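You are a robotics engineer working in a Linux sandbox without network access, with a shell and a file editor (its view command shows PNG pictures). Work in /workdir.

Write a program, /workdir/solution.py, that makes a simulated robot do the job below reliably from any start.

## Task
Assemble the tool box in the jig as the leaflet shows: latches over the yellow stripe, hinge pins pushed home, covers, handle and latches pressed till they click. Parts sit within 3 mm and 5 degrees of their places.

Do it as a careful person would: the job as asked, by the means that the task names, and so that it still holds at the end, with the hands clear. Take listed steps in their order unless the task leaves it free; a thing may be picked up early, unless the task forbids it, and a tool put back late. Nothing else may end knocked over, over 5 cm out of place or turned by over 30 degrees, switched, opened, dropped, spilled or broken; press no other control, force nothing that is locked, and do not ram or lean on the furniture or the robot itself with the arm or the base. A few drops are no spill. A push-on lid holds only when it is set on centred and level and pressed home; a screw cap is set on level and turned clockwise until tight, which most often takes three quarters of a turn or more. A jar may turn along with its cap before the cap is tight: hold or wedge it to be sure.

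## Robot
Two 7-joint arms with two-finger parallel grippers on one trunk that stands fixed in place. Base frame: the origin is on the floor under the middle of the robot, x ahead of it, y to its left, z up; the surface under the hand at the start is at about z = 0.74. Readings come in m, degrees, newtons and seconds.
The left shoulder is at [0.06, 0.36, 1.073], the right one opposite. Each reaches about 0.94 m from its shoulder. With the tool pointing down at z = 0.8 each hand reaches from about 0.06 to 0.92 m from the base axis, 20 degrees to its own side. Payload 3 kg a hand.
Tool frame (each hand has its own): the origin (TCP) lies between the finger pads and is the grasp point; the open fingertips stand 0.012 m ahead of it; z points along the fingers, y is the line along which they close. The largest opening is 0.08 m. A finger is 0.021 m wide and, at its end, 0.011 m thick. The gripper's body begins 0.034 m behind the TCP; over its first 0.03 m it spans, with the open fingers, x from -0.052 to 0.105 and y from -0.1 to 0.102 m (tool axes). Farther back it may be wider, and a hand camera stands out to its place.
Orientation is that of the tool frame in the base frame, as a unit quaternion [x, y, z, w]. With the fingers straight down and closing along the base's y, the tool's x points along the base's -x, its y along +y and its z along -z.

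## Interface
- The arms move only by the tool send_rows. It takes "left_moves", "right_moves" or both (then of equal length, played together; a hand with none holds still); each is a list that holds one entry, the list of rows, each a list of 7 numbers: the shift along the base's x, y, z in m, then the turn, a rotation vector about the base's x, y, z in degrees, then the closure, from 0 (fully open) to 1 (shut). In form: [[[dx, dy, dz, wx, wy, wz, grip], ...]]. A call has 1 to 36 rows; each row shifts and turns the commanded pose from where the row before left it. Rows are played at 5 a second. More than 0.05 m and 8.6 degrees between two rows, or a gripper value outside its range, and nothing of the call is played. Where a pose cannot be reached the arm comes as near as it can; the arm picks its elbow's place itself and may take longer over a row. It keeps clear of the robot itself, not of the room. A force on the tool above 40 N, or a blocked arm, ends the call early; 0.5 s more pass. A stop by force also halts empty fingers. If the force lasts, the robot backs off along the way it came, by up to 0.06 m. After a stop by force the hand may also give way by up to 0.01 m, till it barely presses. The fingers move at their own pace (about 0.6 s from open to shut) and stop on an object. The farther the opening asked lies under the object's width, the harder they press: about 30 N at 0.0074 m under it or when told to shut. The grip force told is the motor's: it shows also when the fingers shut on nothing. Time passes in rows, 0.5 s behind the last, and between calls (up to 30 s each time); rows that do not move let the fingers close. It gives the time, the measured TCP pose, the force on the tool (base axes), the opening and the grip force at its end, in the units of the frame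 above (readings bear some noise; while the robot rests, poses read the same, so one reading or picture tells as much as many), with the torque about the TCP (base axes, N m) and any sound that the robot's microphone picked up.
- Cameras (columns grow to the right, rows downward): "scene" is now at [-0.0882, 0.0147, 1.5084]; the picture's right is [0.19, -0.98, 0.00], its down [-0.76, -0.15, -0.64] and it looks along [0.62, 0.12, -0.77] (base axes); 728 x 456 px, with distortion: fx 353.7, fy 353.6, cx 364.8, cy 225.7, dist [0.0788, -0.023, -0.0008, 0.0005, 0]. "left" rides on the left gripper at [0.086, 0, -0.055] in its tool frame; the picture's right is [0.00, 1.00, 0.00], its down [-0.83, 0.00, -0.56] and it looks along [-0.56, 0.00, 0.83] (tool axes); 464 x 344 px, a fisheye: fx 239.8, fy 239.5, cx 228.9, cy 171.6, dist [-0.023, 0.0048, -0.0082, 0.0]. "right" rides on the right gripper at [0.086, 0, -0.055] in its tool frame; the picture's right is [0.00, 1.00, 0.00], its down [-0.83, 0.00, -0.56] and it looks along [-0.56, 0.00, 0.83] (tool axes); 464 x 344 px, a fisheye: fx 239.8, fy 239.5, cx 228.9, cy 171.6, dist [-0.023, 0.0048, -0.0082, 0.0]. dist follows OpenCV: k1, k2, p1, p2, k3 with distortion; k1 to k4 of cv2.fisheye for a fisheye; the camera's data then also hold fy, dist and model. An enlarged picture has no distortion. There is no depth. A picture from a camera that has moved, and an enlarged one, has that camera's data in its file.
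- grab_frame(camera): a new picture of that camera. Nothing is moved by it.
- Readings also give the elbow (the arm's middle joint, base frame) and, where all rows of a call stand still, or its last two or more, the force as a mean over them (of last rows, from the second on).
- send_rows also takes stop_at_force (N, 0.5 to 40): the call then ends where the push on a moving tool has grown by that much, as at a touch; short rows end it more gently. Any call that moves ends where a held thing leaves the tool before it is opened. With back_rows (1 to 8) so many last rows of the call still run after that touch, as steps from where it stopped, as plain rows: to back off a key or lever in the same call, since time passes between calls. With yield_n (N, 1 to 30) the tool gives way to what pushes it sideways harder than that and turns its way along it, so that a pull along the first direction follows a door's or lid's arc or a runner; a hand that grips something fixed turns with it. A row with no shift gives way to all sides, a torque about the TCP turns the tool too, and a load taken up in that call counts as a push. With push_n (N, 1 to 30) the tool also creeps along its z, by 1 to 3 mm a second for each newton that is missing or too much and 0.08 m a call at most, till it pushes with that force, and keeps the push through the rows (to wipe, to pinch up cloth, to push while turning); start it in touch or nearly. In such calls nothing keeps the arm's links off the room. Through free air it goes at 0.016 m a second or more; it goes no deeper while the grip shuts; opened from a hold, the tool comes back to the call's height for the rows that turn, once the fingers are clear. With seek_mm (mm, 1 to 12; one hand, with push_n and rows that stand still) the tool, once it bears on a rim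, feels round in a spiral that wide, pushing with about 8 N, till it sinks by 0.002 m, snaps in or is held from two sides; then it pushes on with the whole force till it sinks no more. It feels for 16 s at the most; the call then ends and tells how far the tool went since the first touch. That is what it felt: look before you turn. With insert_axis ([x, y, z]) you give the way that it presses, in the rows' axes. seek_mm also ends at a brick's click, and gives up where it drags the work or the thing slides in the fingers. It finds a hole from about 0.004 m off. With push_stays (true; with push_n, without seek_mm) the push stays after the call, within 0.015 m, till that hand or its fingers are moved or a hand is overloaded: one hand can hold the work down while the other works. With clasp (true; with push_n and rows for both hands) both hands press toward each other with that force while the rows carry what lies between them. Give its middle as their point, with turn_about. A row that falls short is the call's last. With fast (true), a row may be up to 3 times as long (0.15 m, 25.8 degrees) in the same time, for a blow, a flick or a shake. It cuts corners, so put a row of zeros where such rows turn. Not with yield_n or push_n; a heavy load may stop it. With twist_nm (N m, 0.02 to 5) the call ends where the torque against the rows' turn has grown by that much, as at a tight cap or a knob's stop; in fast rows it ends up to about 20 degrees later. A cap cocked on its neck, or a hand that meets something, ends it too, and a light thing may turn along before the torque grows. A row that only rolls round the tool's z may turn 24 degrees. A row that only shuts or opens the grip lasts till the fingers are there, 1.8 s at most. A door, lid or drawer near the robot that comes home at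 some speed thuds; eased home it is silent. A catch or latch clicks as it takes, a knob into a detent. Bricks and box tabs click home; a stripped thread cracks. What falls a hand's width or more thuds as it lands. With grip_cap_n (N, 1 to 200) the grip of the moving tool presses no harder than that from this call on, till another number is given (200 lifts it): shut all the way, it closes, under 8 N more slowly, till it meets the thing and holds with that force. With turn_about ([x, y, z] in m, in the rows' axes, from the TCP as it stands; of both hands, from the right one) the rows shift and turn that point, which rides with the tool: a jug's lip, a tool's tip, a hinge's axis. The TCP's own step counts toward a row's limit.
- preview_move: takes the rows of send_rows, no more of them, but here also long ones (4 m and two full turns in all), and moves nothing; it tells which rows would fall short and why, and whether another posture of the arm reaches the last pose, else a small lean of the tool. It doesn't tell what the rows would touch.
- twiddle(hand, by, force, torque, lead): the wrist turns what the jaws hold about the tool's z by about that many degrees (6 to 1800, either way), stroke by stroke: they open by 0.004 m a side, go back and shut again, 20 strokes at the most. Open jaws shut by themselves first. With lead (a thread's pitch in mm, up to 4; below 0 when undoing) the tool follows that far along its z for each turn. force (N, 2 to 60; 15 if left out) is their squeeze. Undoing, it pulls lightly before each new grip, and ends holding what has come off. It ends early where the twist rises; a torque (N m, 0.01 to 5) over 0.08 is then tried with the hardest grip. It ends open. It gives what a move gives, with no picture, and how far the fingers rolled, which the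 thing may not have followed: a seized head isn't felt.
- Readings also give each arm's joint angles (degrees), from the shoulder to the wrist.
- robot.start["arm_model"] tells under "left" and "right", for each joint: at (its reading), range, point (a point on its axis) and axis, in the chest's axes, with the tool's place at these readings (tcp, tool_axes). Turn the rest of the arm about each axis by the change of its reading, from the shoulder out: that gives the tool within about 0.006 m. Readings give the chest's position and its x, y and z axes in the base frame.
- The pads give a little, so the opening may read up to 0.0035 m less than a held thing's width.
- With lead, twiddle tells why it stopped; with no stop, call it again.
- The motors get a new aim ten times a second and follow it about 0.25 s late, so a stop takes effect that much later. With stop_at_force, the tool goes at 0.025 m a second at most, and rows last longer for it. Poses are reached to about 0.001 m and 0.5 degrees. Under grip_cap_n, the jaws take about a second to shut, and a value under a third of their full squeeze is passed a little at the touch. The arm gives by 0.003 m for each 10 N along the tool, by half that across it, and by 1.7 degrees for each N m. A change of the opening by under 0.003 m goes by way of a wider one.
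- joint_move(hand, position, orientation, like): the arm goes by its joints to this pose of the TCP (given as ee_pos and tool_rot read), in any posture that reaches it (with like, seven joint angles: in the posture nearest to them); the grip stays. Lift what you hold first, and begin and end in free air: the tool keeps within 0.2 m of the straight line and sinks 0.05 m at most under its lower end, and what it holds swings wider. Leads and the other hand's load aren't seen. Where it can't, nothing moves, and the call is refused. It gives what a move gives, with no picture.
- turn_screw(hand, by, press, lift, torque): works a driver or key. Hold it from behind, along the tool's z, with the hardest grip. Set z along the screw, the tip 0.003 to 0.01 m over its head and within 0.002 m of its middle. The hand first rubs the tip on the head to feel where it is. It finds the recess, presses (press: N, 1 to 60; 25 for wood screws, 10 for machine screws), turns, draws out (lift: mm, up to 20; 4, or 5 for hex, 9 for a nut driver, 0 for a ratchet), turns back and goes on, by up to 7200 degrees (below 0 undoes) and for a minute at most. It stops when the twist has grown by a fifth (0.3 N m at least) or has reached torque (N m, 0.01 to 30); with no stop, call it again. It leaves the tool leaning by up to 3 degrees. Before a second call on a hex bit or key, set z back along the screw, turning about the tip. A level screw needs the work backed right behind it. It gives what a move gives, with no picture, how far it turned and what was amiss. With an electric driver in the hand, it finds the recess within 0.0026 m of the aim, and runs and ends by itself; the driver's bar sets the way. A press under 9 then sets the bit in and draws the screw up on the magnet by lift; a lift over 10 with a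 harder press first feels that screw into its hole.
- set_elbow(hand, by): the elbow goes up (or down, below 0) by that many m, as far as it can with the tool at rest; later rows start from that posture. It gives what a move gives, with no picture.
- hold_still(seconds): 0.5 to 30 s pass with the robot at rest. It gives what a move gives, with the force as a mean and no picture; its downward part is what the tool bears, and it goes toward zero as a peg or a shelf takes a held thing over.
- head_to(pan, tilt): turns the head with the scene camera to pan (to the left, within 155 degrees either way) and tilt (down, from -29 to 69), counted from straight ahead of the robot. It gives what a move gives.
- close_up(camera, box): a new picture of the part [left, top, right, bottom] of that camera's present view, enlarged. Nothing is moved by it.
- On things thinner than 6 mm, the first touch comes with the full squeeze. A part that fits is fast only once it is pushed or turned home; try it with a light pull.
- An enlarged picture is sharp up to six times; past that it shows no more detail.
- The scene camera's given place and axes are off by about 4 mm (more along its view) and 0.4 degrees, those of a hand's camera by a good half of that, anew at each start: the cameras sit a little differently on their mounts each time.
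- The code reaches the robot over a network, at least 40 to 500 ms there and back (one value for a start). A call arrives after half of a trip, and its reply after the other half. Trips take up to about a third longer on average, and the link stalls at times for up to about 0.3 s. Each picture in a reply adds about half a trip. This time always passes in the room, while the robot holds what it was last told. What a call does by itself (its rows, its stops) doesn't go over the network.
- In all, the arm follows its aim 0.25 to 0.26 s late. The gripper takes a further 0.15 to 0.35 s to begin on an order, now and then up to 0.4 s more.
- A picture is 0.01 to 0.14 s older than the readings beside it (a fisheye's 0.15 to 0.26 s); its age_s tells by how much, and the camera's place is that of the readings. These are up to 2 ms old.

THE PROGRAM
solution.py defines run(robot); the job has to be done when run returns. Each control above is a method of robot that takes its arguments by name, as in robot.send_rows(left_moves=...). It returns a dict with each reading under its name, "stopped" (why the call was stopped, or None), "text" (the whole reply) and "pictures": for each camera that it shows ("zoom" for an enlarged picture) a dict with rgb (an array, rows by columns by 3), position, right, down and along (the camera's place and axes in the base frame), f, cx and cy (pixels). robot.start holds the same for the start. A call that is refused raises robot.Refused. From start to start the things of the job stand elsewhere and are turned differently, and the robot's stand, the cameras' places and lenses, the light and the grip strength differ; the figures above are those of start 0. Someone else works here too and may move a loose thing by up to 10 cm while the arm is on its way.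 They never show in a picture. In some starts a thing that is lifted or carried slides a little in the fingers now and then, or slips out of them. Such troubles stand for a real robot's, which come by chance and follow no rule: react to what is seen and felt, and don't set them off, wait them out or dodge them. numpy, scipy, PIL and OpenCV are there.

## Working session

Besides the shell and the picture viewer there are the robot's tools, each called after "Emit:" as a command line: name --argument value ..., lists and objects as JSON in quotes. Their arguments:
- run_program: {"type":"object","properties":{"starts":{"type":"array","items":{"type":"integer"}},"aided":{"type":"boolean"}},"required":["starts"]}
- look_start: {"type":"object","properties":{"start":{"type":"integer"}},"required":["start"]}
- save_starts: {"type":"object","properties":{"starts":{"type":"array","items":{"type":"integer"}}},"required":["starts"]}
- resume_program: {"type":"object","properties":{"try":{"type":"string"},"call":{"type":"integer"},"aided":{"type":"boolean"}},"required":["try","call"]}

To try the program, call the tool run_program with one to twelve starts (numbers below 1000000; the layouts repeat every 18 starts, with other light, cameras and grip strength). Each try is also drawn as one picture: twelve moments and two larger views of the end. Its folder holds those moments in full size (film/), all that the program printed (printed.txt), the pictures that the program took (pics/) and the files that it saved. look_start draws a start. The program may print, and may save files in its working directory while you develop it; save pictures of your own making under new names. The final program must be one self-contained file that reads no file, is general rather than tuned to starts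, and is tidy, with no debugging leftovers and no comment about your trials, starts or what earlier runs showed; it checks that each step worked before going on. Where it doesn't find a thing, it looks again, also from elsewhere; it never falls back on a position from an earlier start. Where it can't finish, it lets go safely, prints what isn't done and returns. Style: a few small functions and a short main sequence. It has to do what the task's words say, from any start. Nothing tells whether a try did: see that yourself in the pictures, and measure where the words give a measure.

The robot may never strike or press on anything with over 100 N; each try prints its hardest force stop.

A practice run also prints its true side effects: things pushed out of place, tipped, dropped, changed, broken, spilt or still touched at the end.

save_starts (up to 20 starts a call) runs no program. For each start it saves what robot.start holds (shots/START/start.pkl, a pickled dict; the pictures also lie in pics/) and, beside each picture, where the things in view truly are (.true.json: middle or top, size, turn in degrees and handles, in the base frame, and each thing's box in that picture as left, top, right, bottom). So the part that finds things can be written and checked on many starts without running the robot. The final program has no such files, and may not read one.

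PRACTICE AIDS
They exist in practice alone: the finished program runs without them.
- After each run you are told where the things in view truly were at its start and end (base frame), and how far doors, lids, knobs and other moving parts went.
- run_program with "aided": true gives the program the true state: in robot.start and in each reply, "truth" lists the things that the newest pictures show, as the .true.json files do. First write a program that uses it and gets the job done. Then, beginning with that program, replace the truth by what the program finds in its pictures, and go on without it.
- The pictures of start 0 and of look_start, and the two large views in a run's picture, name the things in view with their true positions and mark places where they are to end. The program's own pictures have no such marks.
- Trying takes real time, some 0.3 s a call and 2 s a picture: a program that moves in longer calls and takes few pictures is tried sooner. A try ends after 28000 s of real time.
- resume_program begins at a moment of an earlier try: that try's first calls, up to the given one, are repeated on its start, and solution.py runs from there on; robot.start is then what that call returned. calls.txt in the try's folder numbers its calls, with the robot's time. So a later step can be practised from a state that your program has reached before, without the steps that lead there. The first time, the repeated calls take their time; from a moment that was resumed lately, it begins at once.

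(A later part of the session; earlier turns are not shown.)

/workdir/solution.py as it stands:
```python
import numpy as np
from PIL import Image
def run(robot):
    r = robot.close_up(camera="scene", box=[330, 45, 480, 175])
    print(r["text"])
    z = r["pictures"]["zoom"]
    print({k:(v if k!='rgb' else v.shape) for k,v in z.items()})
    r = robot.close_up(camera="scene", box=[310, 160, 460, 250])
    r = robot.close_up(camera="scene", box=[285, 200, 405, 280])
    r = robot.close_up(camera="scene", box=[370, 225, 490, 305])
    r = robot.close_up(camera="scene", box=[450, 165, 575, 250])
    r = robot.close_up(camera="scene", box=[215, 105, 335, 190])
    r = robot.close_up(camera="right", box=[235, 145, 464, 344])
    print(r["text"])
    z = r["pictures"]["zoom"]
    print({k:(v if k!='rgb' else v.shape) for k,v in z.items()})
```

View /workdir/pics/all1.png

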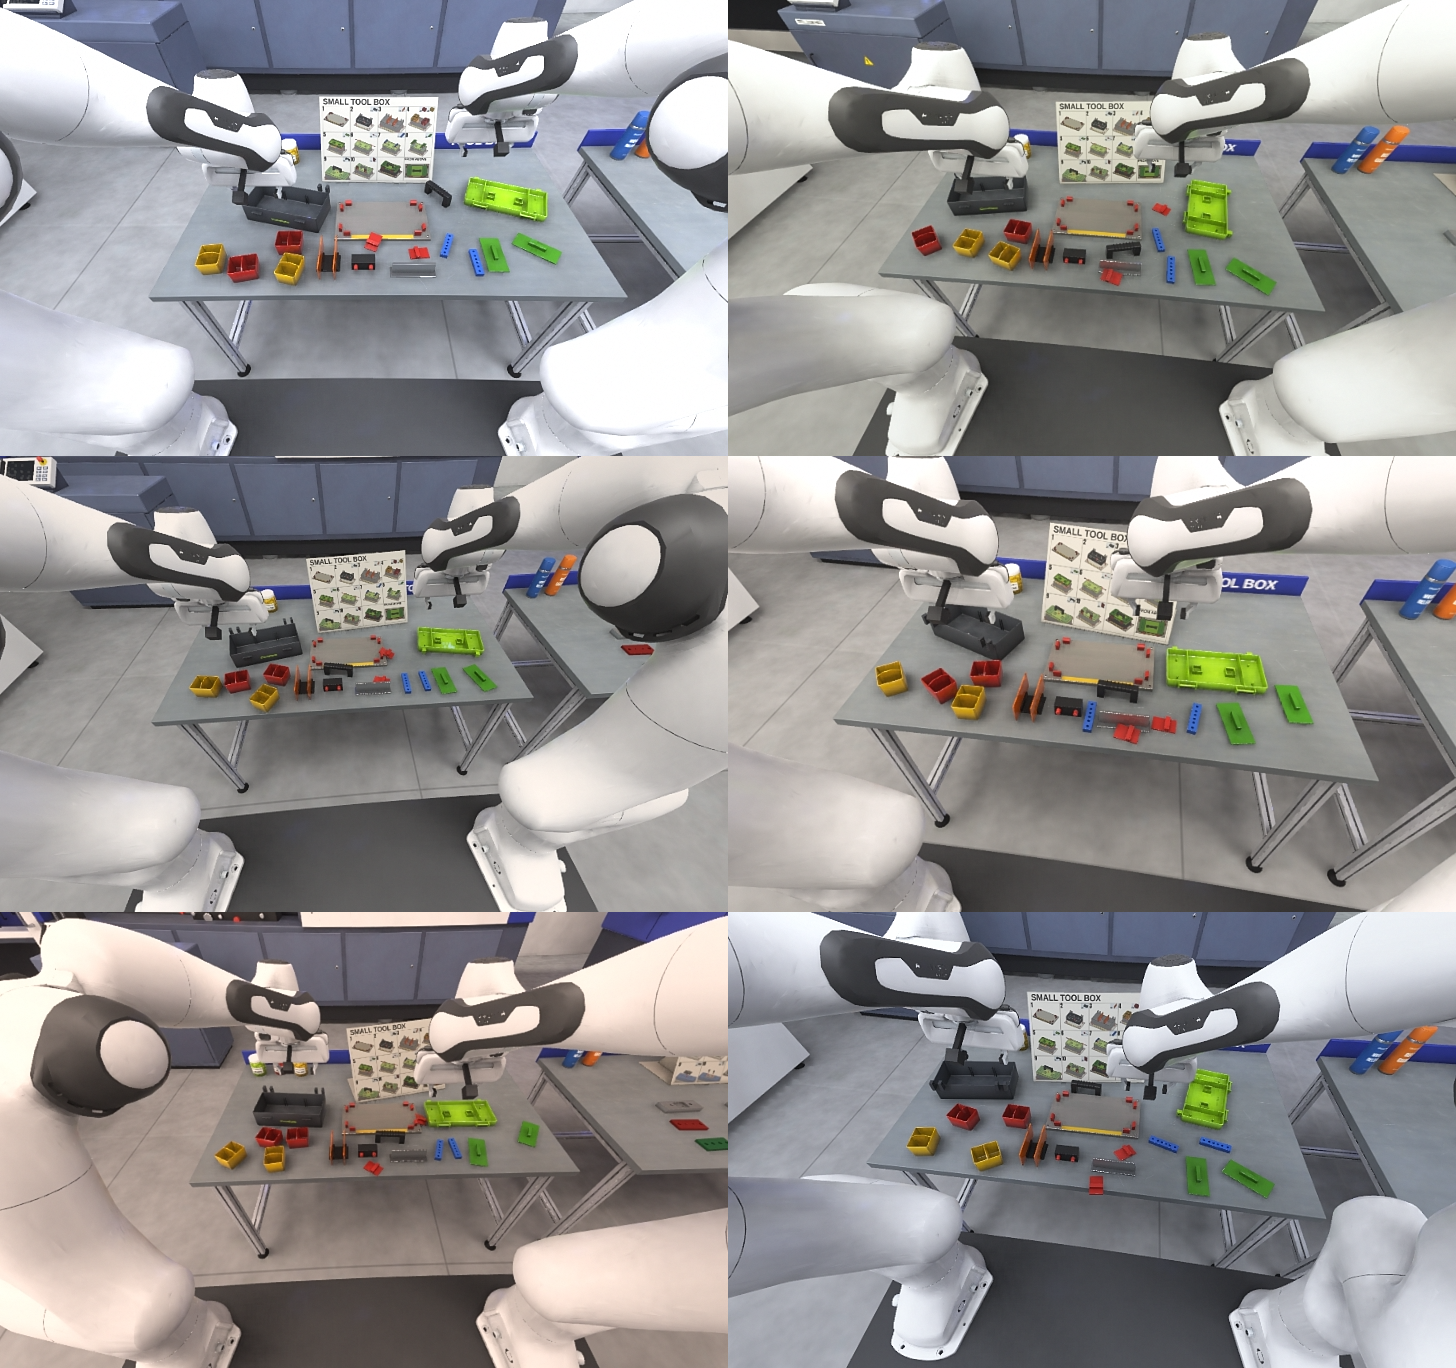

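View /workdir/pics/all2.png

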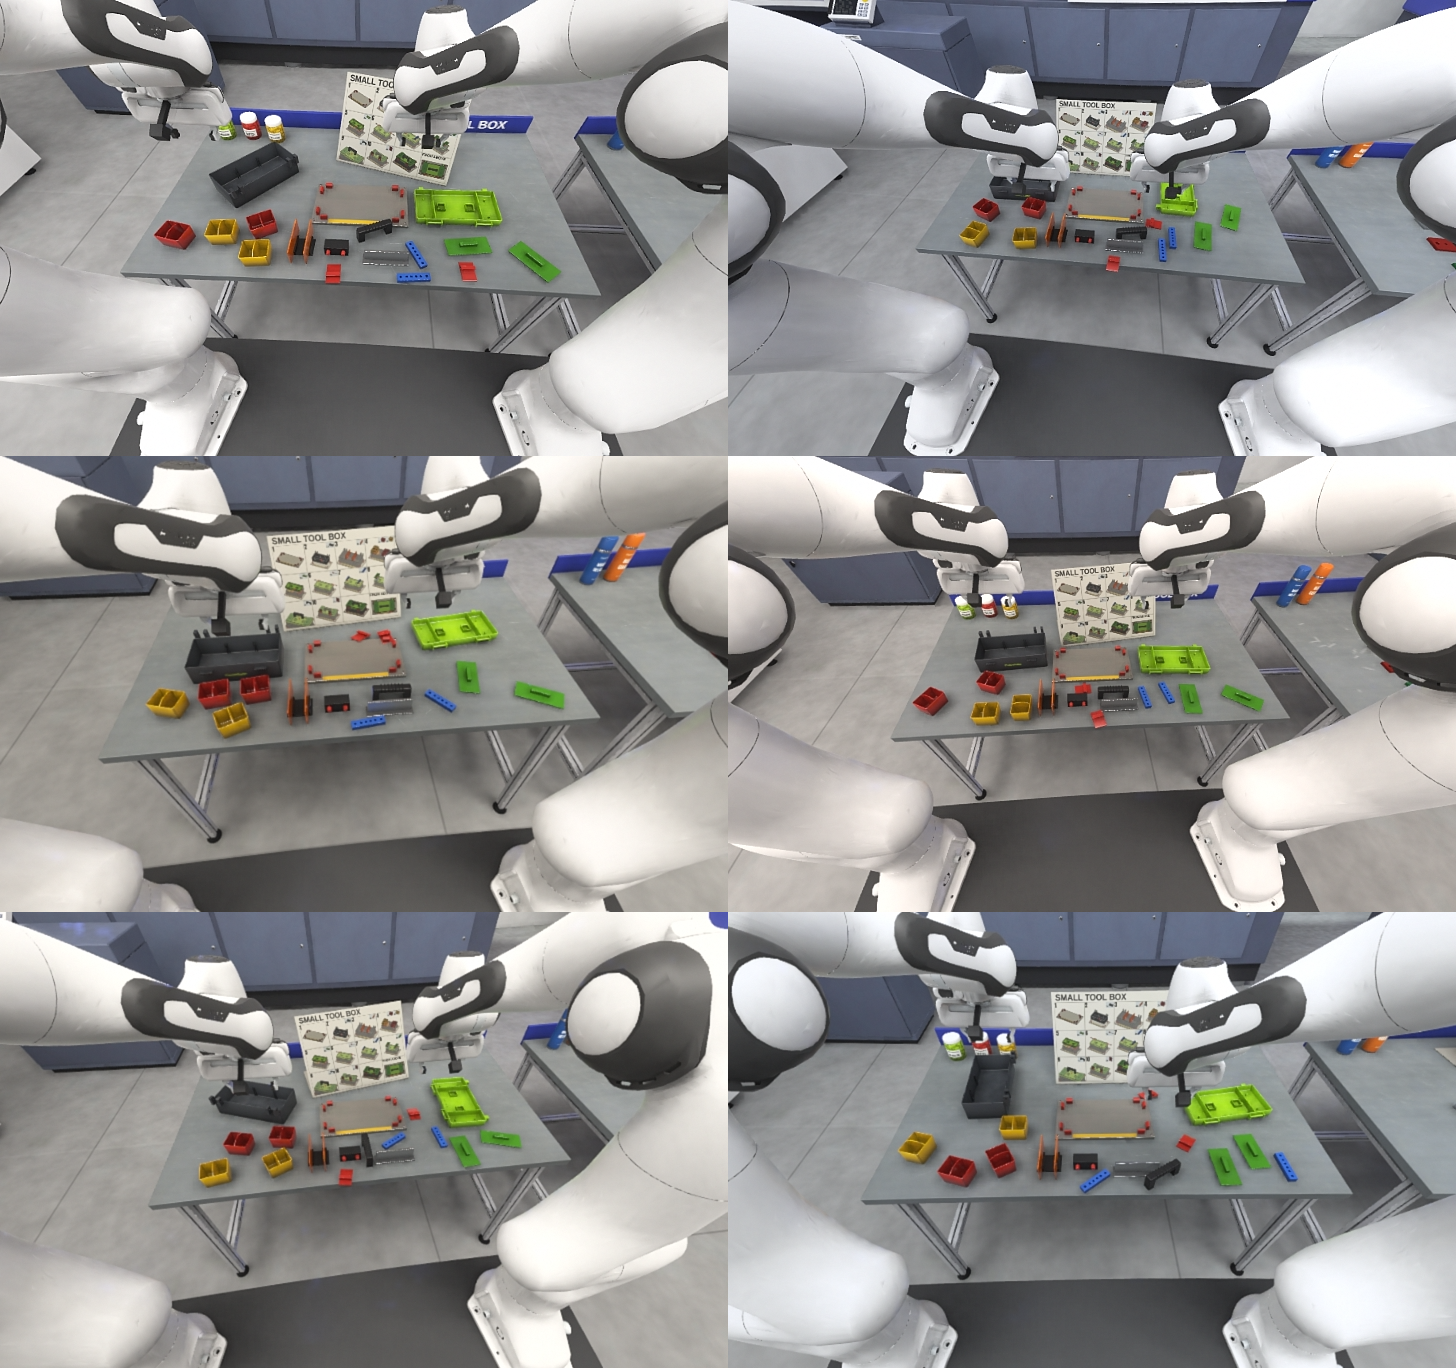

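```bash
cd /workdir; mkdir -p dev; cat > dev/base0.py <<'EOF'
import time
import numpy as np, cv2
from scipy.spatial.transform import Rotation as Rot
DOWN = Rot.from_quat([0,1,0,0])
def down(yaw=0, pitch=0, roll=0):
    return Rot.from_euler('z',yaw,degrees=True)*Rot.from_euler('x',roll,degrees=True)*Rot.from_euler('y',pitch,degrees=True)*DOWN
class Dev:
    def __init__(s, robot):
        s.r=robot; s.last=robot.start
        s.p={h:np.array(robot.start[h+'_ee_pos'],float) for h in('left','right')}
        s.R={h:Rot.from_quat(robot.start[h+'_tool_rot']) for h in('left','right')}
        s.g={'left':0.,'right':0.}
    def go(s,h,p=None,R=None,g=None,step=0.045,**kw):
        p=s.p[h] if p is None else np.array(p,float); R=s.R[h] if R is None else R
        if g is not None: s.g[h]=g
        d=p-s.p[h]; w=(R*s.R[h].inv()).as_rotvec(degrees=True)
        n=int(max(1,np.ceil(np.linalg.norm(d)/step),np.ceil(np.linalg.norm(w)/8.4)))
        rows=[[*(d/n),*(w/n),s.g[h]] for _ in range(n)]
        rows=[[float(x) for x in r] for r in rows]
        t=time.time()
        r=s.r.send_rows(**{h+'_moves':[rows]},**kw)
        s.p[h]=p; s.R[h]=R; s.last=r
        print(h,'to',p.round(4),'got',r[h+'_ee_pos'],'rot err',(Rot.from_quat(r[h+'_tool_rot'])*R.inv()).as_rotvec(degrees=True).round(2),r['stopped'],'real',round(time.time()-t,2),list(r.get('pictures',{})))
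        return r
    def zoom(s,cam,P,half):
        """close up round point P with half width in px"""
        c=s.campose(cam); u,v=proj(c,np.array(P))
        W,H=(728,456) if cam=='scene' else (464,344)
        hh=half*H/W
        box=[int(max(0,u-half)),int(max(0,v-hh)),int(min(W,u+half)),int(min(H,v+hh))]
        t=time.time()
        r=s.r.close_up(camera=cam,box=box)
        print('zoom',cam,box,r['text'],round(time.time()-t,2))
        return r
    def campose(s,cam):
        c=dict(s.r.start['pictures'][cam])
        if cam!='scene':
            R0=Rot.from_quat(s.r.start[cam+'_tool_rot']); p0=np.array(s.r.start[cam+'_ee_pos'])
            R1=Rot.from_quat(s.last[cam+'_tool_rot']); p1=np.array(s.last[cam+'_ee_pos'])
            D=R1*R0.inv()
            c['position']=p1+D.apply(c['position']-p0)
            for k in('right','down','along'): c[k]=D.apply(c[k])
        return c
def proj(c,P):
    d=P-c['position']; x,y,z=d@c['right'],d@c['down'],d@c['along']
    if c.get('model')=='fisheye':
        r=np.hypot(x,y)+1e-12; th=np.arctan2(r,z); k=c['dist']
        td=th*(1+k[0]*th**2+k[1]*th**4+k[2]*th**6+k[3]*th**8)
        return c['cx']+c['f']*td*x/r, c['cy']+c['fy']*td*y/r
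    return c['cx']+c['f']*x/z, c['cy']+c['f']*y/z
EOF
cat dev/base0.py > solution.py; cat >> solution.py <<'EOF'
def run(robot):
    d=Dev(robot)
    r=d.go('right',[0.66,-0.05,1.04],down(0,-15))
    print(r['text'])
    print(r.keys())
    r=d.go('right',[0.66,0.0,1.0],down(0,-15))
    r=robot.grab_frame(camera='right'); print(r['text']); print(r.keys())
    r=d.go('left',[0.52,0.55,1.1])
    r=d.go('right',[0.55,-0.45,1.1],down())
    for j in range(3):
        for i in range(2):
            robot.close_up(camera='scene',box=[334+i*66,62+j*34,334+i*66+76,62+j*34+46])
EOF
```

```text
(no output)
```

Emit:
run_program --starts '[0]' --aided true

```text
start 0: the program ran to its end; ended at 12 s after 11 calls; force stops 0; side effects: none; picture: runs/003_start0/film.png
truly, at the start (base frame, m): tool box body middle [0.753, 0.48, 0.784], turned -99.0 degrees; small box lid middle [0.655, -0.254, 0.756], turned -103.0 degrees; divider middle [0.438, 0.287, 0.772], turned -90.0 degrees; divider middle [0.438, 0.243, 0.772], turned -90.0 degrees; parts cup middle [0.39, 0.564, 0.769], turned -149.0 degrees; parts cup middle [0.397, 0.419, 0.769], turned 24.0 degrees; parts cup middle [0.529, 0.526, 0.769], turned -91.0 degrees; parts cup middle [0.584, 0.392, 0.769], turned -51.0 degrees; hinge pin middle [0.425, 0.182, 0.765], turned -90.0 degrees; bit holder middle [0.454, -0.324, 0.747], turned -85.0 degrees; hinge pin middle [0.425, 0.138, 0.765], turned -90.0 degrees; bit holder middle [0.467, -0.165, 0.747], turned -86.0 degrees; compartment cover middle [0.431, -0.232, 0.75], turned -92.0 degrees; clip latch middle [0.369, -0.023, 0.75], turned -176.0 degrees; compartment cover middle [0.46, -0.396, 0.75], turned 94.0 degrees; clip latch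 middle [0.405, -0.021, 0.777], turned -90.0 degrees
truly, at the end (base frame, m): tool box body middle [0.753, 0.48, 0.784], turned -99.0 degrees; small box lid middle [0.655, -0.254, 0.756], turned -103.0 degrees; divider middle [0.438, 0.287, 0.772], turned -90.0 degrees; divider middle [0.438, 0.243, 0.772], turned -90.0 degrees; parts cup middle [0.39, 0.564, 0.769], turned -149.0 degrees; parts cup middle [0.397, 0.419, 0.769], turned 24.0 degrees; parts cup middle [0.529, 0.526, 0.769], turned -91.0 degrees; parts cup middle [0.584, 0.392, 0.769], turned -51.0 degrees; hinge pin middle [0.425, 0.182, 0.765], turned -90.0 degrees; bit holder middle [0.454, -0.324, 0.747], turned -85.0 degrees; hinge pin middle [0.425, 0.138, 0.765], turned -90.0 degrees; bit holder middle [0.467, -0.165, 0.747], turned -86.0 degrees; compartment cover middle [0.431, -0.232, 0.75], turned -92.0 degrees; clip latch middle [0.369, -0.023, 0.75], turned -176.0 degrees; compartment cover middle [0.46, -0.396, 0.75], turned 94.0 degrees; clip latch middle [0.405, -0.021, 0.777], turned -90.0 degrees
right to [ 0.66 -0.05  1.04] got [0.6585, -0.0511, 1.0398] rot err [0.   0.07 0.  ] None real 0.95 []
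t: 1.7
left_ee_pos: [0.5195, 0.3633, 1.0477]
left_tool_rot: [0.0, 1.0, 0.0, 0.0]
left_force: [0.1, -0.5, -0.8]
left_torque: [-0.03, -0.04, 0.0]
left_width: 0.08
left_grasp_force: 0.1
left_joint angles: [-1.7, -13.5, 1.3, 137.3, 0.4, 56.2, -0.7]
left_elbow: [0.0656, 0.3557, 1.3999]
right_ee_pos: [0.6585, -0.0511, 1.0398]
right_tool_rot: [0.0, 0.992, 0.0, 0.13]
right_force: [0.7, 0.2, -0.1]
right_torque: [0.01, 0.0, 0.04]
right_width: 0.0799
right_grasp_force: 0.0
right_joint angles: [23.2, 17.0, 5.8, 104.5, -12.2, 46.1, 36.1]
right_elbow: [0.2149, -0.2873, 1.3507]
right joints allow a turn about the tool's z of: [90.0, -270.0]
chest position: [-0.0, -0.0001, 1.0729]
chest axes: [[1.0, 0.0, 0.0], [0.0, 1.0, 0.0], [0.0, 0.0, 1.0]]
head pan, tilt: [10.9, 50.6]
dict_keys(['stopped', 'text', 't', 'left_ee_pos', 'left_tool_rot', 'left_force', 'left_torque', 'left_width', 'left_grasp_force', 'left_joint angles', 'left_elbow', 'right_ee_pos', 'right_tool_rot', 'right_force', 'right_torque', 'right_width', 'right_grasp_force', 'right_joint angles', 'right_elbow', "right joints allow a turn about the tool's z of", 'chest position', 'chest axes', 'head pan, tilt', 'truth', 'pictures'])
right to [0.66 0.   1.  ] got [0.6592, -0.0021, 1.0013] rot err [ 0.01  0.07 -0.11] None real 0.68 []
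taken
dict_keys(['stopped', 'text', 'taken', 'truth', 'pictures'])
left to [0.52 0.55 1.1 ] got [0.519, 0.5507, 1.0979] rot err [-0.23  0.   -0.11] None real 1.05 []
right to [ 0.55 -0.45  1.1 ] got [0.5512, -0.4505, 1.1033] rot err [ 0.11 -0.11 -0.11] None real 2.64 []
```

```bash
cd /workdir; cat > dev/mont.py <<'EOF'
import sys
from PIL import Image, ImageDraw
out=sys.argv[1]; cols=int(sys.argv[2]); fs=sys.argv[3:]
rot=False; sc=1
ims=[]
for f in fs:
    if f=='-r': rot=True; continue
    if f=='-n': rot=False; continue
    if f.startswith('-s'): sc=float(f[2:]); continue
    im=Image.open(f).convert('RGB')
    if rot: im=im.rotate(180)
    if sc!=1: im=im.resize((int(im.width*sc),int(im.height*sc)),Image.LANCZOS)
    ImageDraw.Draw(im).text((3,3),f.split('/')[-1][:-4],fill=(255,0,255))
    ims.append(im)
w=max(i.width for i in ims); h=max(i.height for i in ims)
W=Image.new('RGB',(w*cols,h*((len(ims)+cols-1)//cols)))
for k,i in enumerate(ims): W.paste(i,((k%cols)*w,(k//cols)*h))
W.save(out)
EOF
ls runs/003_start0/pics; python3 dev/mont.py pics/m.png 2 runs/003_start0/pics/*zoom.png
```

```text
000_left.json
000_left.png
000_right.json
000_right.png
000_scene.json
000_scene.png
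003_right.json
003_right.png
007_zoom.json
007_zoom.png
008_zoom.json
008_zoom.png
009_zoom.json
009_zoom.png
010_zoom.json
010_zoom.png
012_zoom.json
012_zoom.png
013_zoom.json
013_zoom.png
```

View /workdir/pics/m.png

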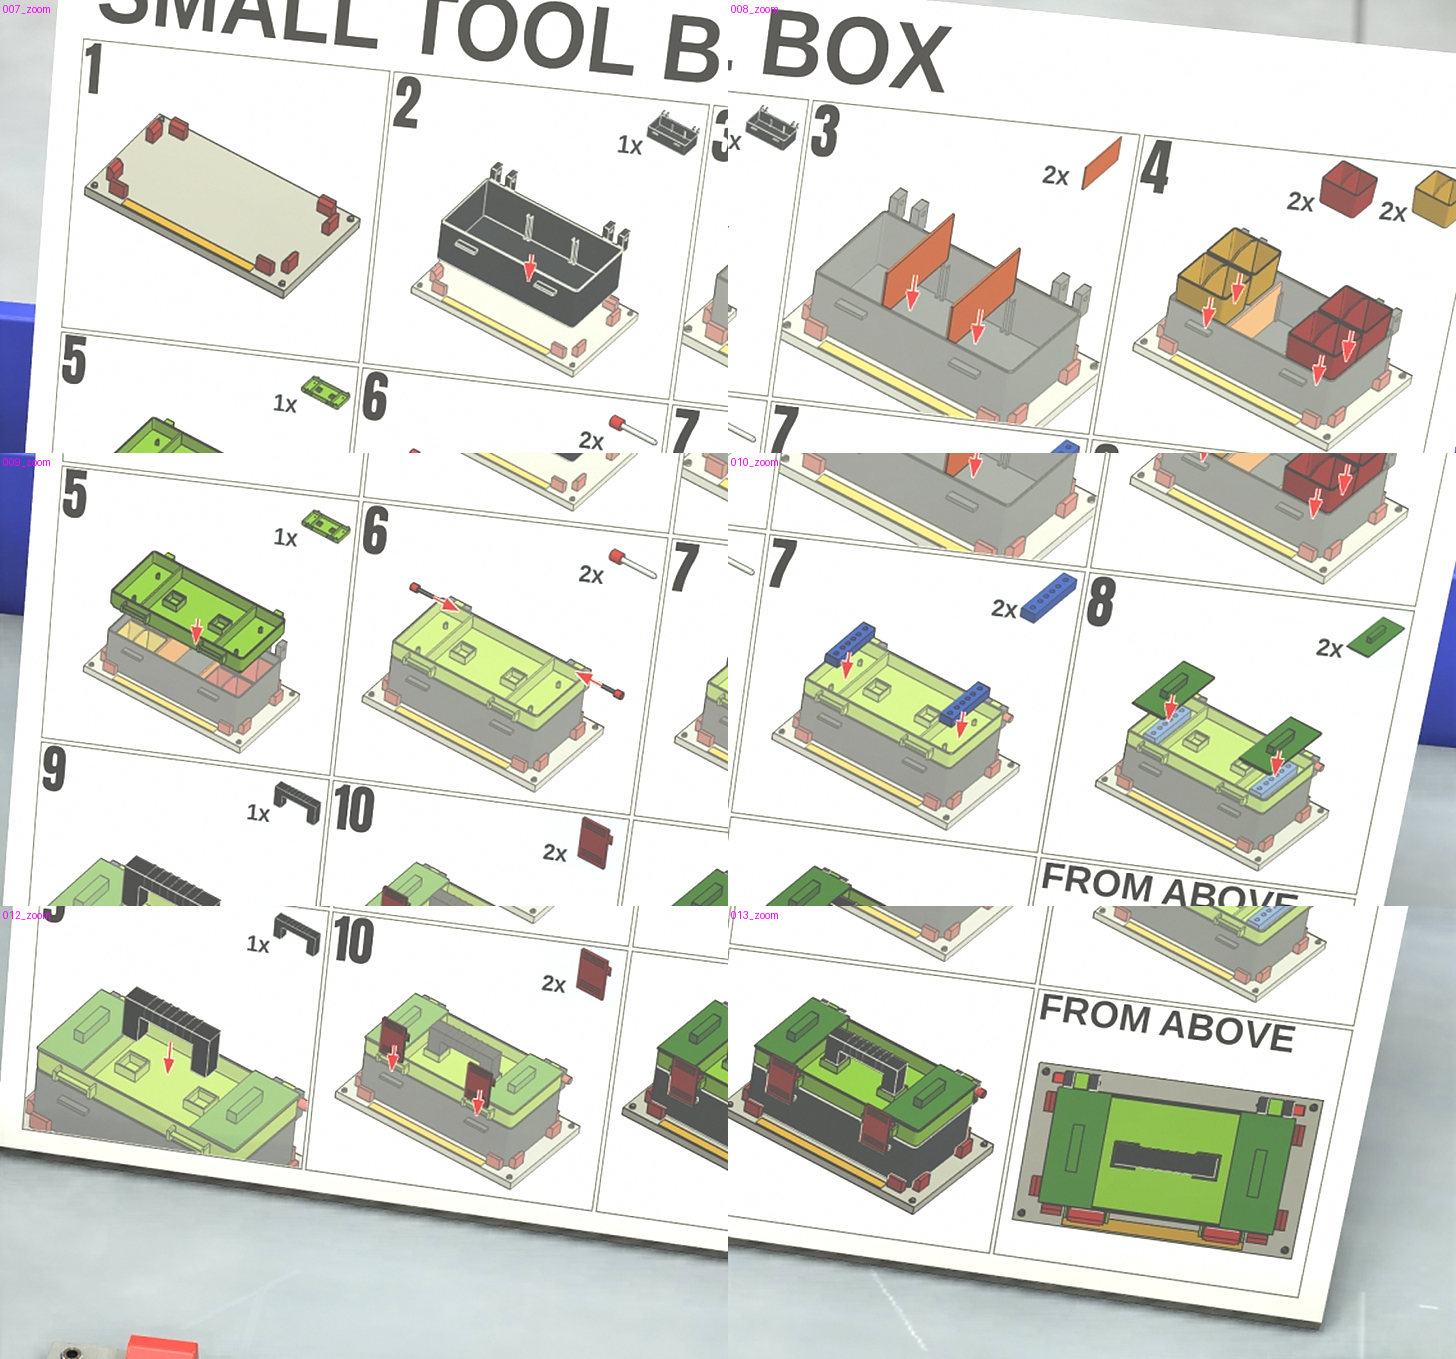

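```bash
cd /workdir; cat >> dev/base0.py <<'EOF'
CAM=np.array([0.086,0,-0.055]); ALONG=np.array([-0.5635,0,0.8262])
def lookpose(P,dist,az,el):
    R=down(az,-(55.7-el))
    c=np.array(P)-dist*R.apply(ALONG)
    return c-R.apply(CAM),R
def view(d,h,P,dist,az,el,halves,via=True):
    p,R=lookpose(P,dist,az,el)
    if via and np.linalg.norm(p[:2]-d.p[h][:2])>0.02:
        z=max(p[2],d.p[h][2],0.88)
        if d.p[h][2]<z-0.005: d.go(h,[*d.p[h][:2],z])
        d.go(h,[p[0],p[1],z],R)
    d.go(h,p,R); d.last=d.r.hold_still(seconds=0.5)
    for hf in halves:
        if np.isscalar(hf): d.zoom(h,P,hf)
        else: d.zoom(h,hf[0],hf[1])
EOF
cat dev/base0.py > solution.py; cat >> solution.py <<'EOF'
def run(robot):
    d=Dev(robot)
    d.go('left',[0.52,0.5,1.05])
    L=[0.369,-0.023,0.75]; S=[0.405,-0.021,0.777]
    view(d,'right',L,0.17,0,40,[55])
    view(d,'right',L,0.17,0,80,[55])
    view(d,'right',S,0.17,90,30,[65])
    view(d,'right',S,0.17,60,45,[65])
    view(d,'right',S,0.17,135,50,[65])
    H=[0.44,-0.11,0.77]
    view(d,'right',H,0.2,90,35,[90])
    view(d,'right',H,0.2,0,85,[110])
    view(d,'right',H,0.2,30,45,[90])
    C=[0.431,-0.232,0.75]
    view(d,'right',C,0.2,0,85,[120])
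    view(d,'right',C,0.2,0,25,[70])
    view(d,'right',[0.46,-0.396,0.75],0.2,90,25,[100])
    view(d,'right',[0.454,-0.324,0.747],0.18,0,85,[90])
    Ld=np.array([0.655,-0.254,0.756]); Rl=Rot.from_euler('z',-103,degrees=True)
    lp=lambda x,y,z: Ld+Rl.apply([x,y,z])
    view(d,'right',Ld,0.3,-13,88,[130])
    view(d,'right',lp(0.08,0,0),0.2,-13,88,[130])
    view(d,'right',lp(0.07,-0.07,0),0.18,-13,35,[60])
    view(d,'right',lp(0.07,-0.07,0),0.18,60,35,[60])
    view(d,'right',lp(0.11,0.07,0),0.18,77,35,[50])
    view(d,'right',lp(0.1,0.0,0),0.2,50,55,[110])
    view(d,'right',lp(0.045,0.0,0),0.17,10,55,[50])
EOF
```

```text
(no output)
```

Emit:
run_program --starts '[0]'

```text
start 0: the program ran to its end; ended at 130 s after 93 calls; force stops 0; side effects: none; picture: runs/004_start0/film.png
truly, at the start (base frame, m): tool box body middle [0.753, 0.48, 0.784], turned -99.0 degrees; small box lid middle [0.655, -0.254, 0.756], turned -103.0 degrees; divider middle [0.438, 0.287, 0.772], turned -90.0 degrees; divider middle [0.438, 0.243, 0.772], turned -90.0 degrees; parts cup middle [0.39, 0.564, 0.769], turned -149.0 degrees; parts cup middle [0.397, 0.419, 0.769], turned 24.0 degrees; parts cup middle [0.529, 0.526, 0.769], turned -91.0 degrees; parts cup middle [0.584, 0.392, 0.769], turned -51.0 degrees; hinge pin middle [0.425, 0.182, 0.765], turned -90.0 degrees; bit holder middle [0.454, -0.324, 0.747], turned -85.0 degrees; hinge pin middle [0.425, 0.138, 0.765], turned -90.0 degrees; bit holder middle [0.467, -0.165, 0.747], turned -86.0 degrees; compartment cover middle [0.431, -0.232, 0.75], turned -92.0 degrees; clip latch middle [0.369, -0.023, 0.75], turned -176.0 degrees; compartment cover middle [0.46, -0.396, 0.75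], turned 94.0 degrees; clip latch middle [0.405, -0.021, 0.777], turned -90.0 degrees
truly, at the end (base frame, m): tool box body middle [0.753, 0.48, 0.784], turned -99.0 degrees; small box lid middle [0.655, -0.254, 0.756], turned -103.0 degrees; divider middle [0.438, 0.287, 0.772], turned -90.0 degrees; divider middle [0.438, 0.243, 0.772], turned -90.0 degrees; parts cup middle [0.39, 0.564, 0.769], turned -149.0 degrees; parts cup middle [0.397, 0.419, 0.769], turned 24.0 degrees; parts cup middle [0.529, 0.526, 0.769], turned -91.0 degrees; parts cup middle [0.584, 0.392, 0.769], turned -51.0 degrees; hinge pin middle [0.425, 0.182, 0.765], turned -90.0 degrees; bit holder middle [0.454, -0.324, 0.747], turned -85.0 degrees; hinge pin middle [0.425, 0.138, 0.765], turned -90.0 degrees; bit holder middle [0.467, -0.165, 0.747], turned -86.0 degrees; compartment cover middle [0.431, -0.232, 0.75], turned -92.0 degrees; clip latch middle [0.369, -0.023, 0.75], turned -176.0 degrees; compartment cover middle [0.46, -0.396, 0.75], turned 94.0 degrees; clip latch middle [0.405, -0.021, 0.777], turned -90.0 degrees
] rot err [ 0.12 -0.04 -0.19] None real 1.5 []
zoom right [100, 73, 360, 265] 1.48 times; it has an f, cx and cy of its own 1.64
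right to [ 0.6724 -0.3401  0.9634] got [0.6714, -0.3431, 0.9641] rot err [ 0.23 -0.06 -0.22] None real 1.21 []
right to [ 0.6724 -0.3401  0.8634] got [0.6718, -0.3408, 0.8628] rot err [ 0.13  0.07 -0.19] None real 1.27 []
zoom right [100, 75, 360, 268] 1.48 times; it has an f, cx and cy of its own 1.65
right to [ 0.6724 -0.3401  0.88  ] got [0.6727, -0.3412, 0.8805] rot err [ 0.   -0.14 -0.16] None real 0.84 []
right to [ 0.5247 -0.2958  0.88  ] got [0.5269, -0.2971, 0.8795] rot err [ 0.08 -0.07 -0.29] None real 1.31 []
right to [ 0.5247 -0.2958  0.8382] got [0.526, -0.2965, 0.8361] rot err [-0.01  0.05 -0.32] None real 1.35 []
zoom right [170, 127, 290, 216] 3.73 times; it has an f, cx and cy of its own 1.47
right to [ 0.5247 -0.2958  0.88  ] got [0.5244, -0.2958, 0.8813] rot err [-0.02  0.17 -0.21] None real 0.9 []
right to [ 0.5473 -0.3476  0.88  ] got [0.5461, -0.349, 0.8806] rot err [-0.12  0.01  0.  ] None real 1.93 []
right to [ 0.5473 -0.3476  0.8382] got [0.5474, -0.3488, 0.8368] rot err [-0.04 -0.05 -0.26] None real 1.7 []
zoom right [171, 129, 291, 218] 3.73 times; it has an f, cx and cy of its own 1.62
right to [ 0.5473 -0.3476  0.88  ] got [0.5484, -0.3476, 0.8783] rot err [-0.08 -0.2  -0.29] None real 0.97 []
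right to [ 0.6878 -0.4233  0.88  ] got [0.688, -0.424, 0.8788] rot err [-0.    0.26 -0.16] None real 1.1 []
right to [ 0.6878 -0.4233  0.8382] got [0.6884, -0.426, 0.8393] rot err [ 0.05 -0.02 -0.05] None real 1.41 []
zoom right [181, 135, 281, 209] 4.53 times; it has an f, cx and cy of its own 1.5
right to [ 0.6878 -0.4233  0.88  ] got [0.6857, -0.4266, 0.8817] rot err [ 0.05 -0.02 -0.05] None real 0.77 []
right to [ 0.6145 -0.3729  0.88  ] got [0.6154, -0.3763, 0.8806] rot err [-0.04 -0.33 -0.2 ] None real 0.93 []
right to [ 0.6145 -0.3729  0.8659] got [0.6153, -0.3752, 0.8647] rot err [ 0.01 -0.18  0.05] None real 0.77 []
zoom right [122, 91, 342, 254] 1.85 times; it has an f, cx and cy of its own 1.41
right to [ 0.6145 -0.3729  0.88  ] got [0.6145, -0.374, 0.88] rot err [ 0.06 -0.28  0.05] None real 0.81 []
right to [ 0.6342 -0.2997  0.88  ] got [0.6335, -0.3009, 0.8807] rot err [-0.4  -0.03 -0.13] None real 1.11 []
right to [ 0.6342 -0.2997  0.8413] got [0.6336, -0.3018, 0.8432] rot err [-0.18 -0.01  0.1 ] None real 0.71 []
zoom right [182, 133, 282, 207] 4.52 times; it has an f, cx and cy of its own 2.03
```

```bash
cd /workdir; ls runs/004_start0/pics/*zoom.png | tr '\n' ' '; python3 dev/mont.py pics/m.png 3 -r $(ls runs/004_start0/pics/*zoom.png | head -9);  python3 dev/mont.py pics/m2.png 3 -r $(ls runs/004_start0/pics/*zoom.png | tail -n +10)
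```

```text
runs/004_start0/pics/006_zoom.png runs/004_start0/pics/012_zoom.png runs/004_start0/pics/018_zoom.png runs/004_start0/pics/024_zoom.png runs/004_start0/pics/030_zoom.png runs/004_start0/pics/036_zoom.png runs/004_start0/pics/042_zoom.png runs/004_start0/pics/047_zoom.png runs/004_start0/pics/053_zoom.png runs/004_start0/pics/059_zoom.png runs/004_start0/pics/065_zoom.png runs/004_start0/pics/071_zoom.png runs/004_start0/pics/077_zoom.png runs/004_start0/pics/082_zoom.png runs/004_start0/pics/088_zoom.png runs/004_start0/pics/094_zoom.png runs/004_start0/pics/100_zoom.png runs/004_start0/pics/106_zoom.png runs/004_start0/pics/112_zoom.png 
```

View /workdir/pics/m.png

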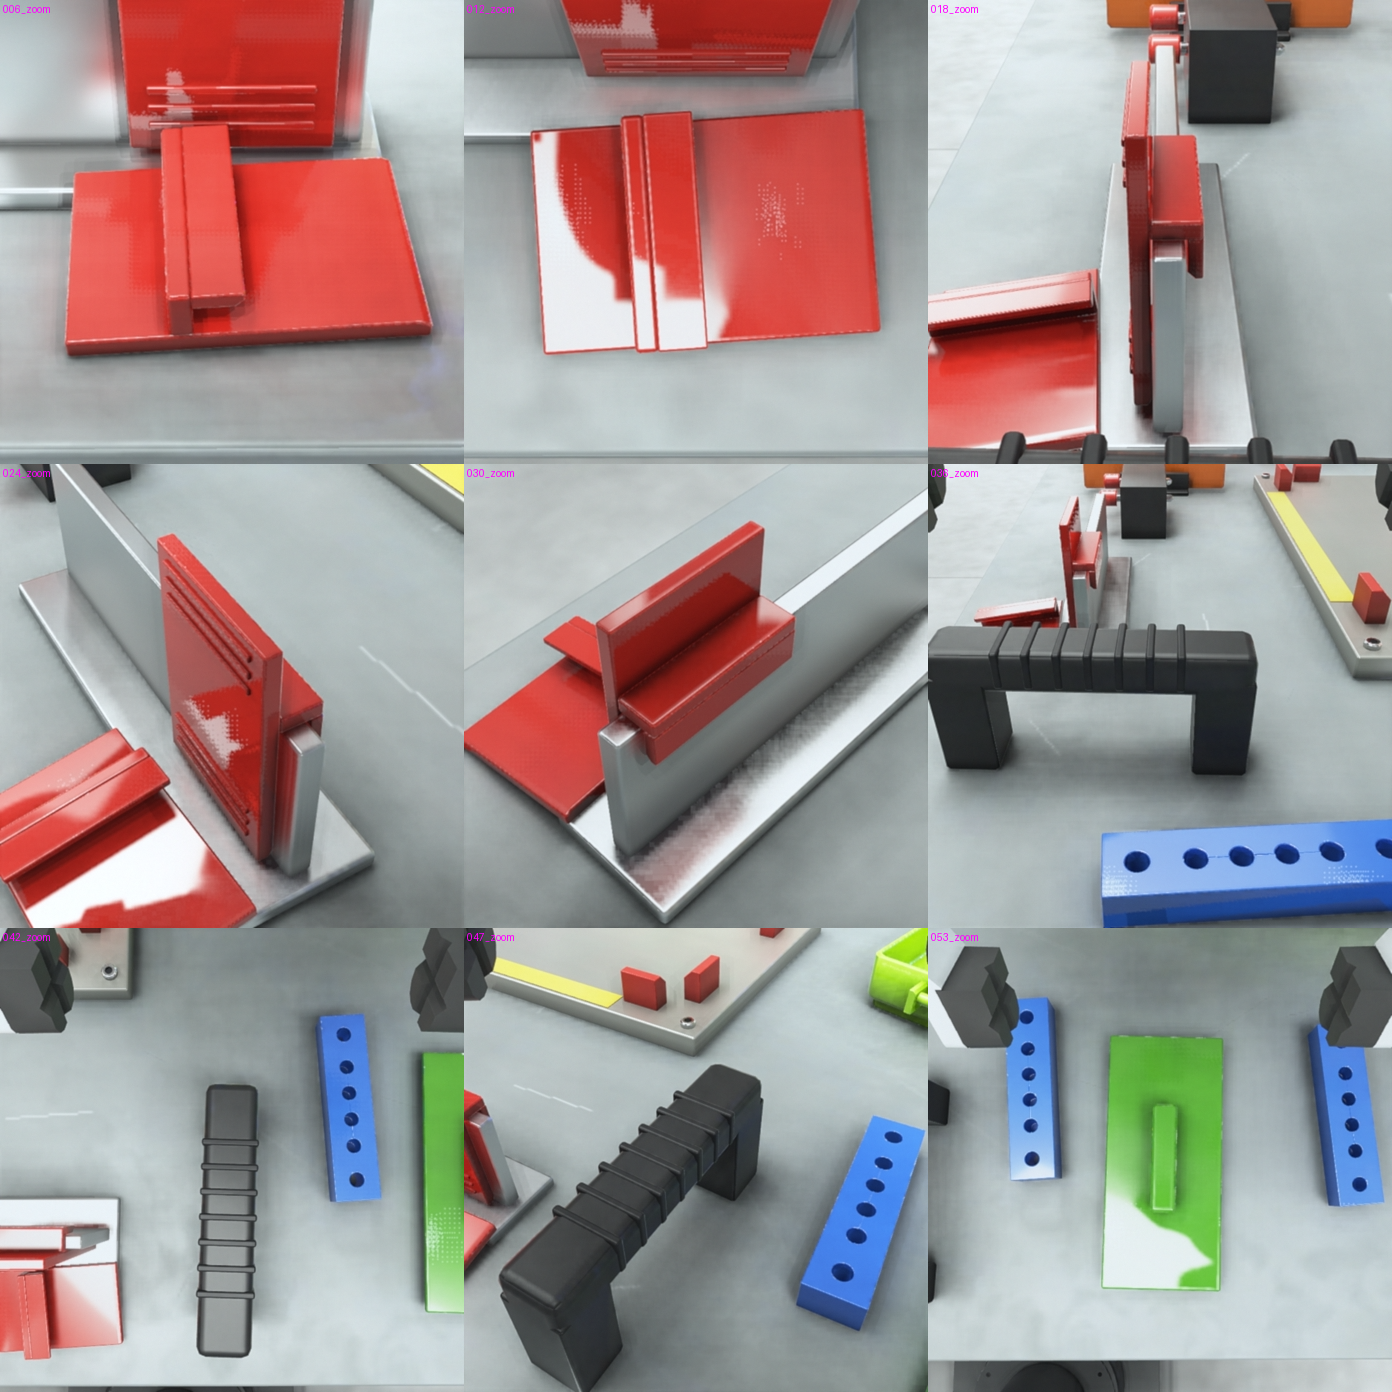

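View /workdir/pics/m2.png

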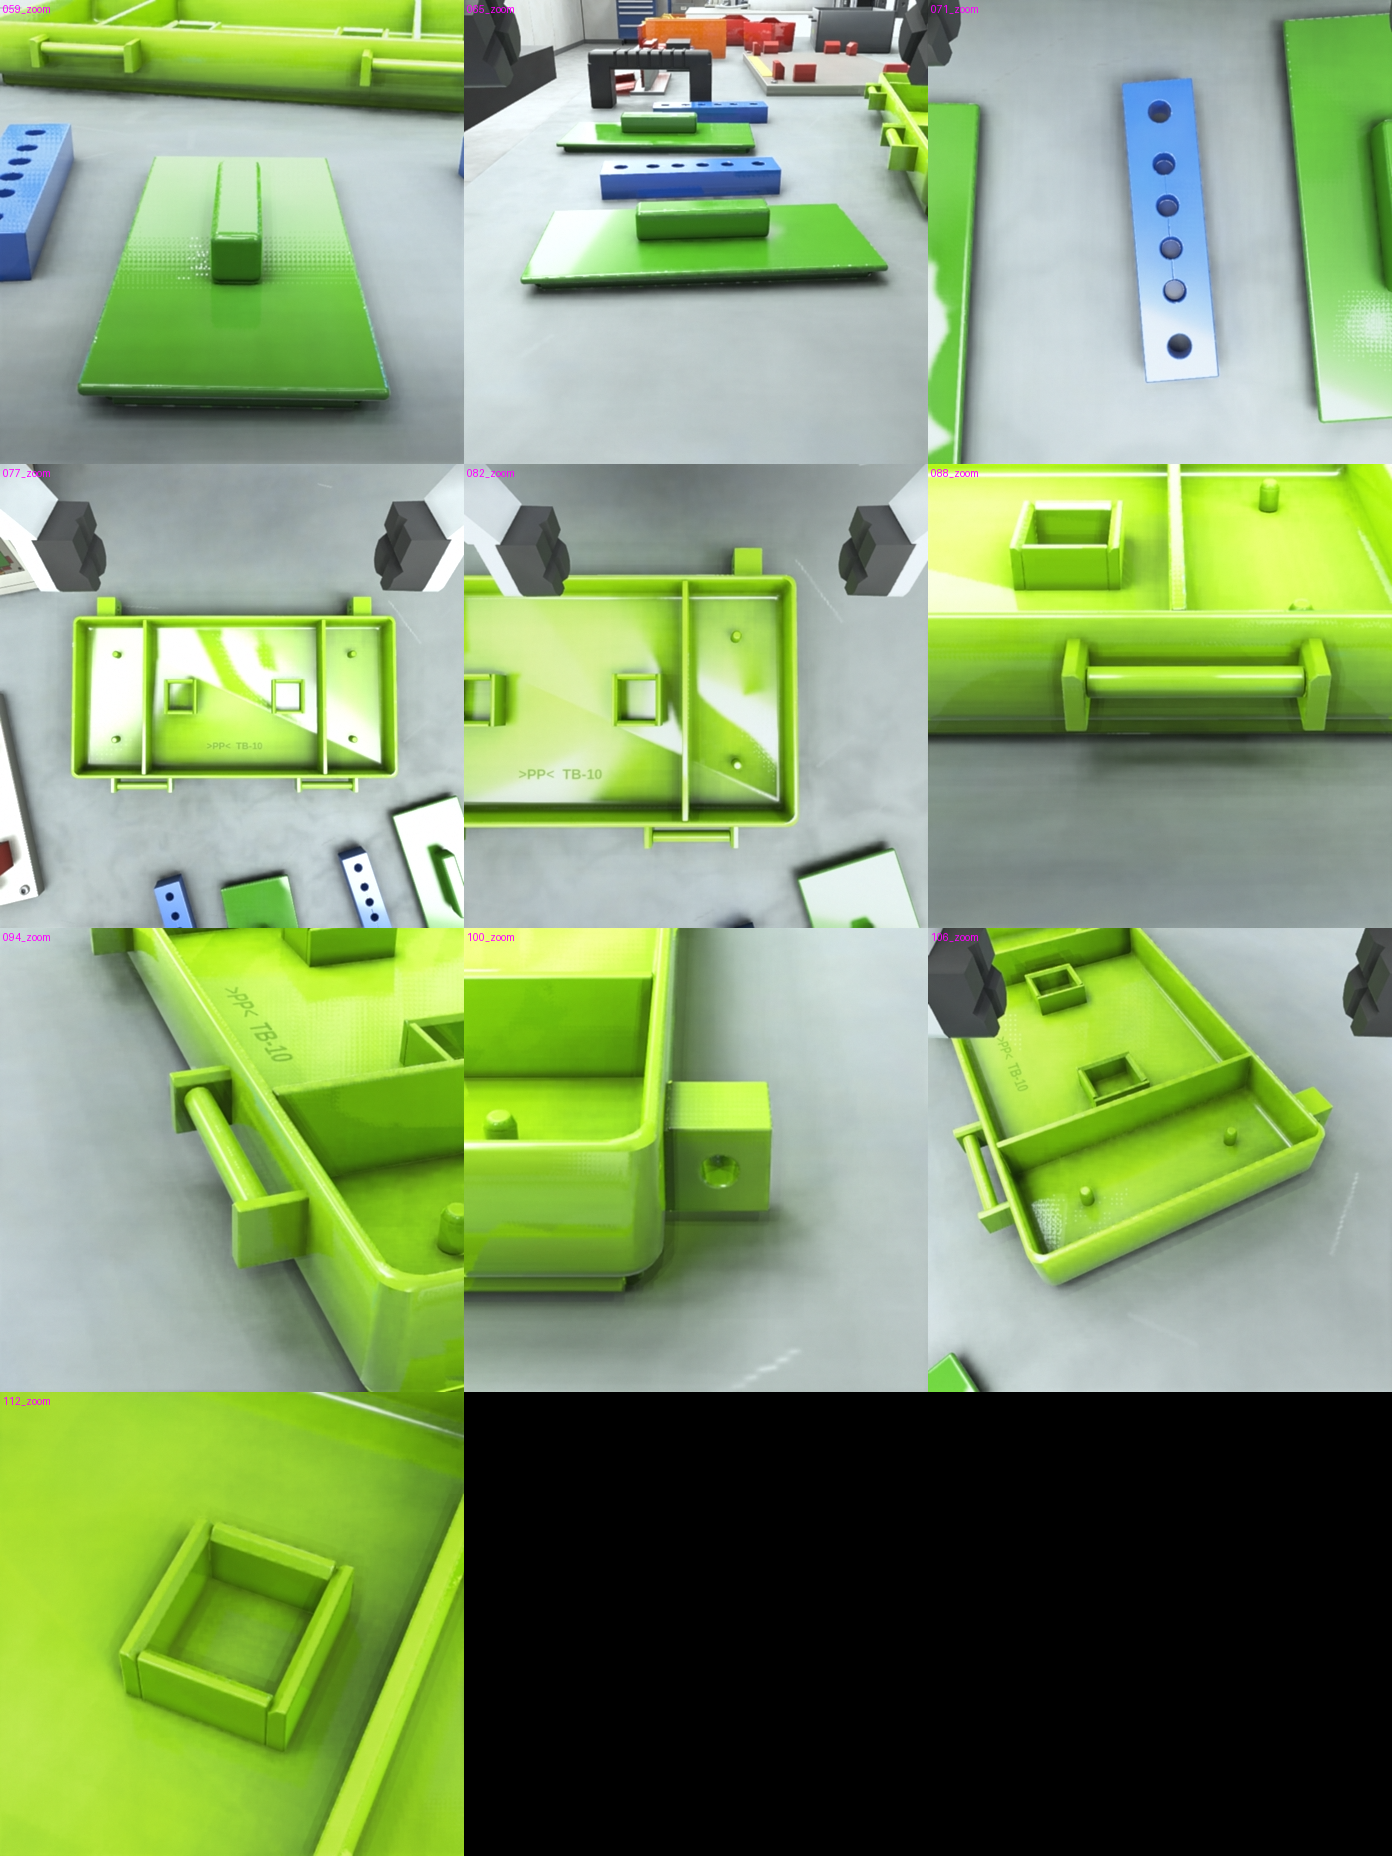

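```bash
cd /workdir; sed -i "s/^        print(h,'to'/        log(h,'to'/; s/^        print('zoom'/        log('zoom'/" dev/base0.py; cat >> dev/base0.py <<'EOF'
def log(*a):
    print(*a,file=open('log.txt','a'))
EOF
cat dev/base0.py > solution.py; cat >> solution.py <<'EOF'
def run(robot):
    d=Dev(robot)
    d.go('right',[0.55,-0.4,1.05])
    h='left'
    B=np.array([0.753,0.48,0.784]); Rl=Rot.from_euler('z',-99,degrees=True)
    bp=lambda x,y,z: B+Rl.apply([x,y,z])
    view(d,h,B,0.3,-9,80,[130])
    view(d,h,bp(0,-0.05,0),0.28,-9,40,[130])
    view(d,h,bp(0.04,0.06,0),0.2,-9,55,[60])
    view(d,h,bp(0.11,0.07,0.035),0.17,-9,45,[50])
    view(d,h,bp(-0.11,0.07,0.035),0.17,-80,40,[50])
    view(d,h,bp(-0.04,0,0.02),0.22,-80,60,[110])
    view(d,h,[0.584,0.392,0.775],0.2,0,88,[70])
    view(d,h,[0.584,0.392,0.775],0.2,-51,45,[70])
    view(d,h,[0.397,0.419,0.775],0.2,24,55,[70])
    view(d,h,[0.438,0.265,0.772],0.22,0,50,[90])
    view(d,h,[0.438,0.265,0.772],0.22,-70,40,[90])
    view(d,h,[0.41,0.16,0.765],0.17,0,35,[65])
    view(d,h,[0.41,0.16,0.765],0.17,0,85,[65])
    view(d,h,[0.41,0.16,0.765],0.19,-60,60,[65])
    J=np.array([0.625,0.075,0.75])
    view(d,h,J,0.33,0,80,[130])
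    view(d,h,J,0.33,-90,60,[130])
    view(d,h,J,0.33,-45,45,[130])
    view(d,h,J+[0.07,0.125,0.01],0.17,0,40,[55])
    view(d,h,J+[0.07,-0.125,0.01],0.17,-90,40,[55])
    d.go(h,[0.5,0.3,0.9],down())
    robot.close_up(camera=h,box=[60,100,400,340])
    d.go(h,g=1); robot.hold_still(seconds=1.0)
    robot.close_up(camera=h,box=[170,215,290,335])
    robot.close_up(camera='scene',box=[225,130,335,200])
    d.go(h,[0.5,0.2,1.15],down(0,80)); d.last=robot.hold_still(seconds=1.0)
    d.zoom('scene',[0.5,0.2,1.15],50)
    d.go(h,[0.5,0.2,1.15],down(90,0),g=0); d.last=robot.hold_still(seconds=1.0)
    d.zoom('scene',[0.5,0.2,1.2],110)
EOF
```

```text
(no output)
```

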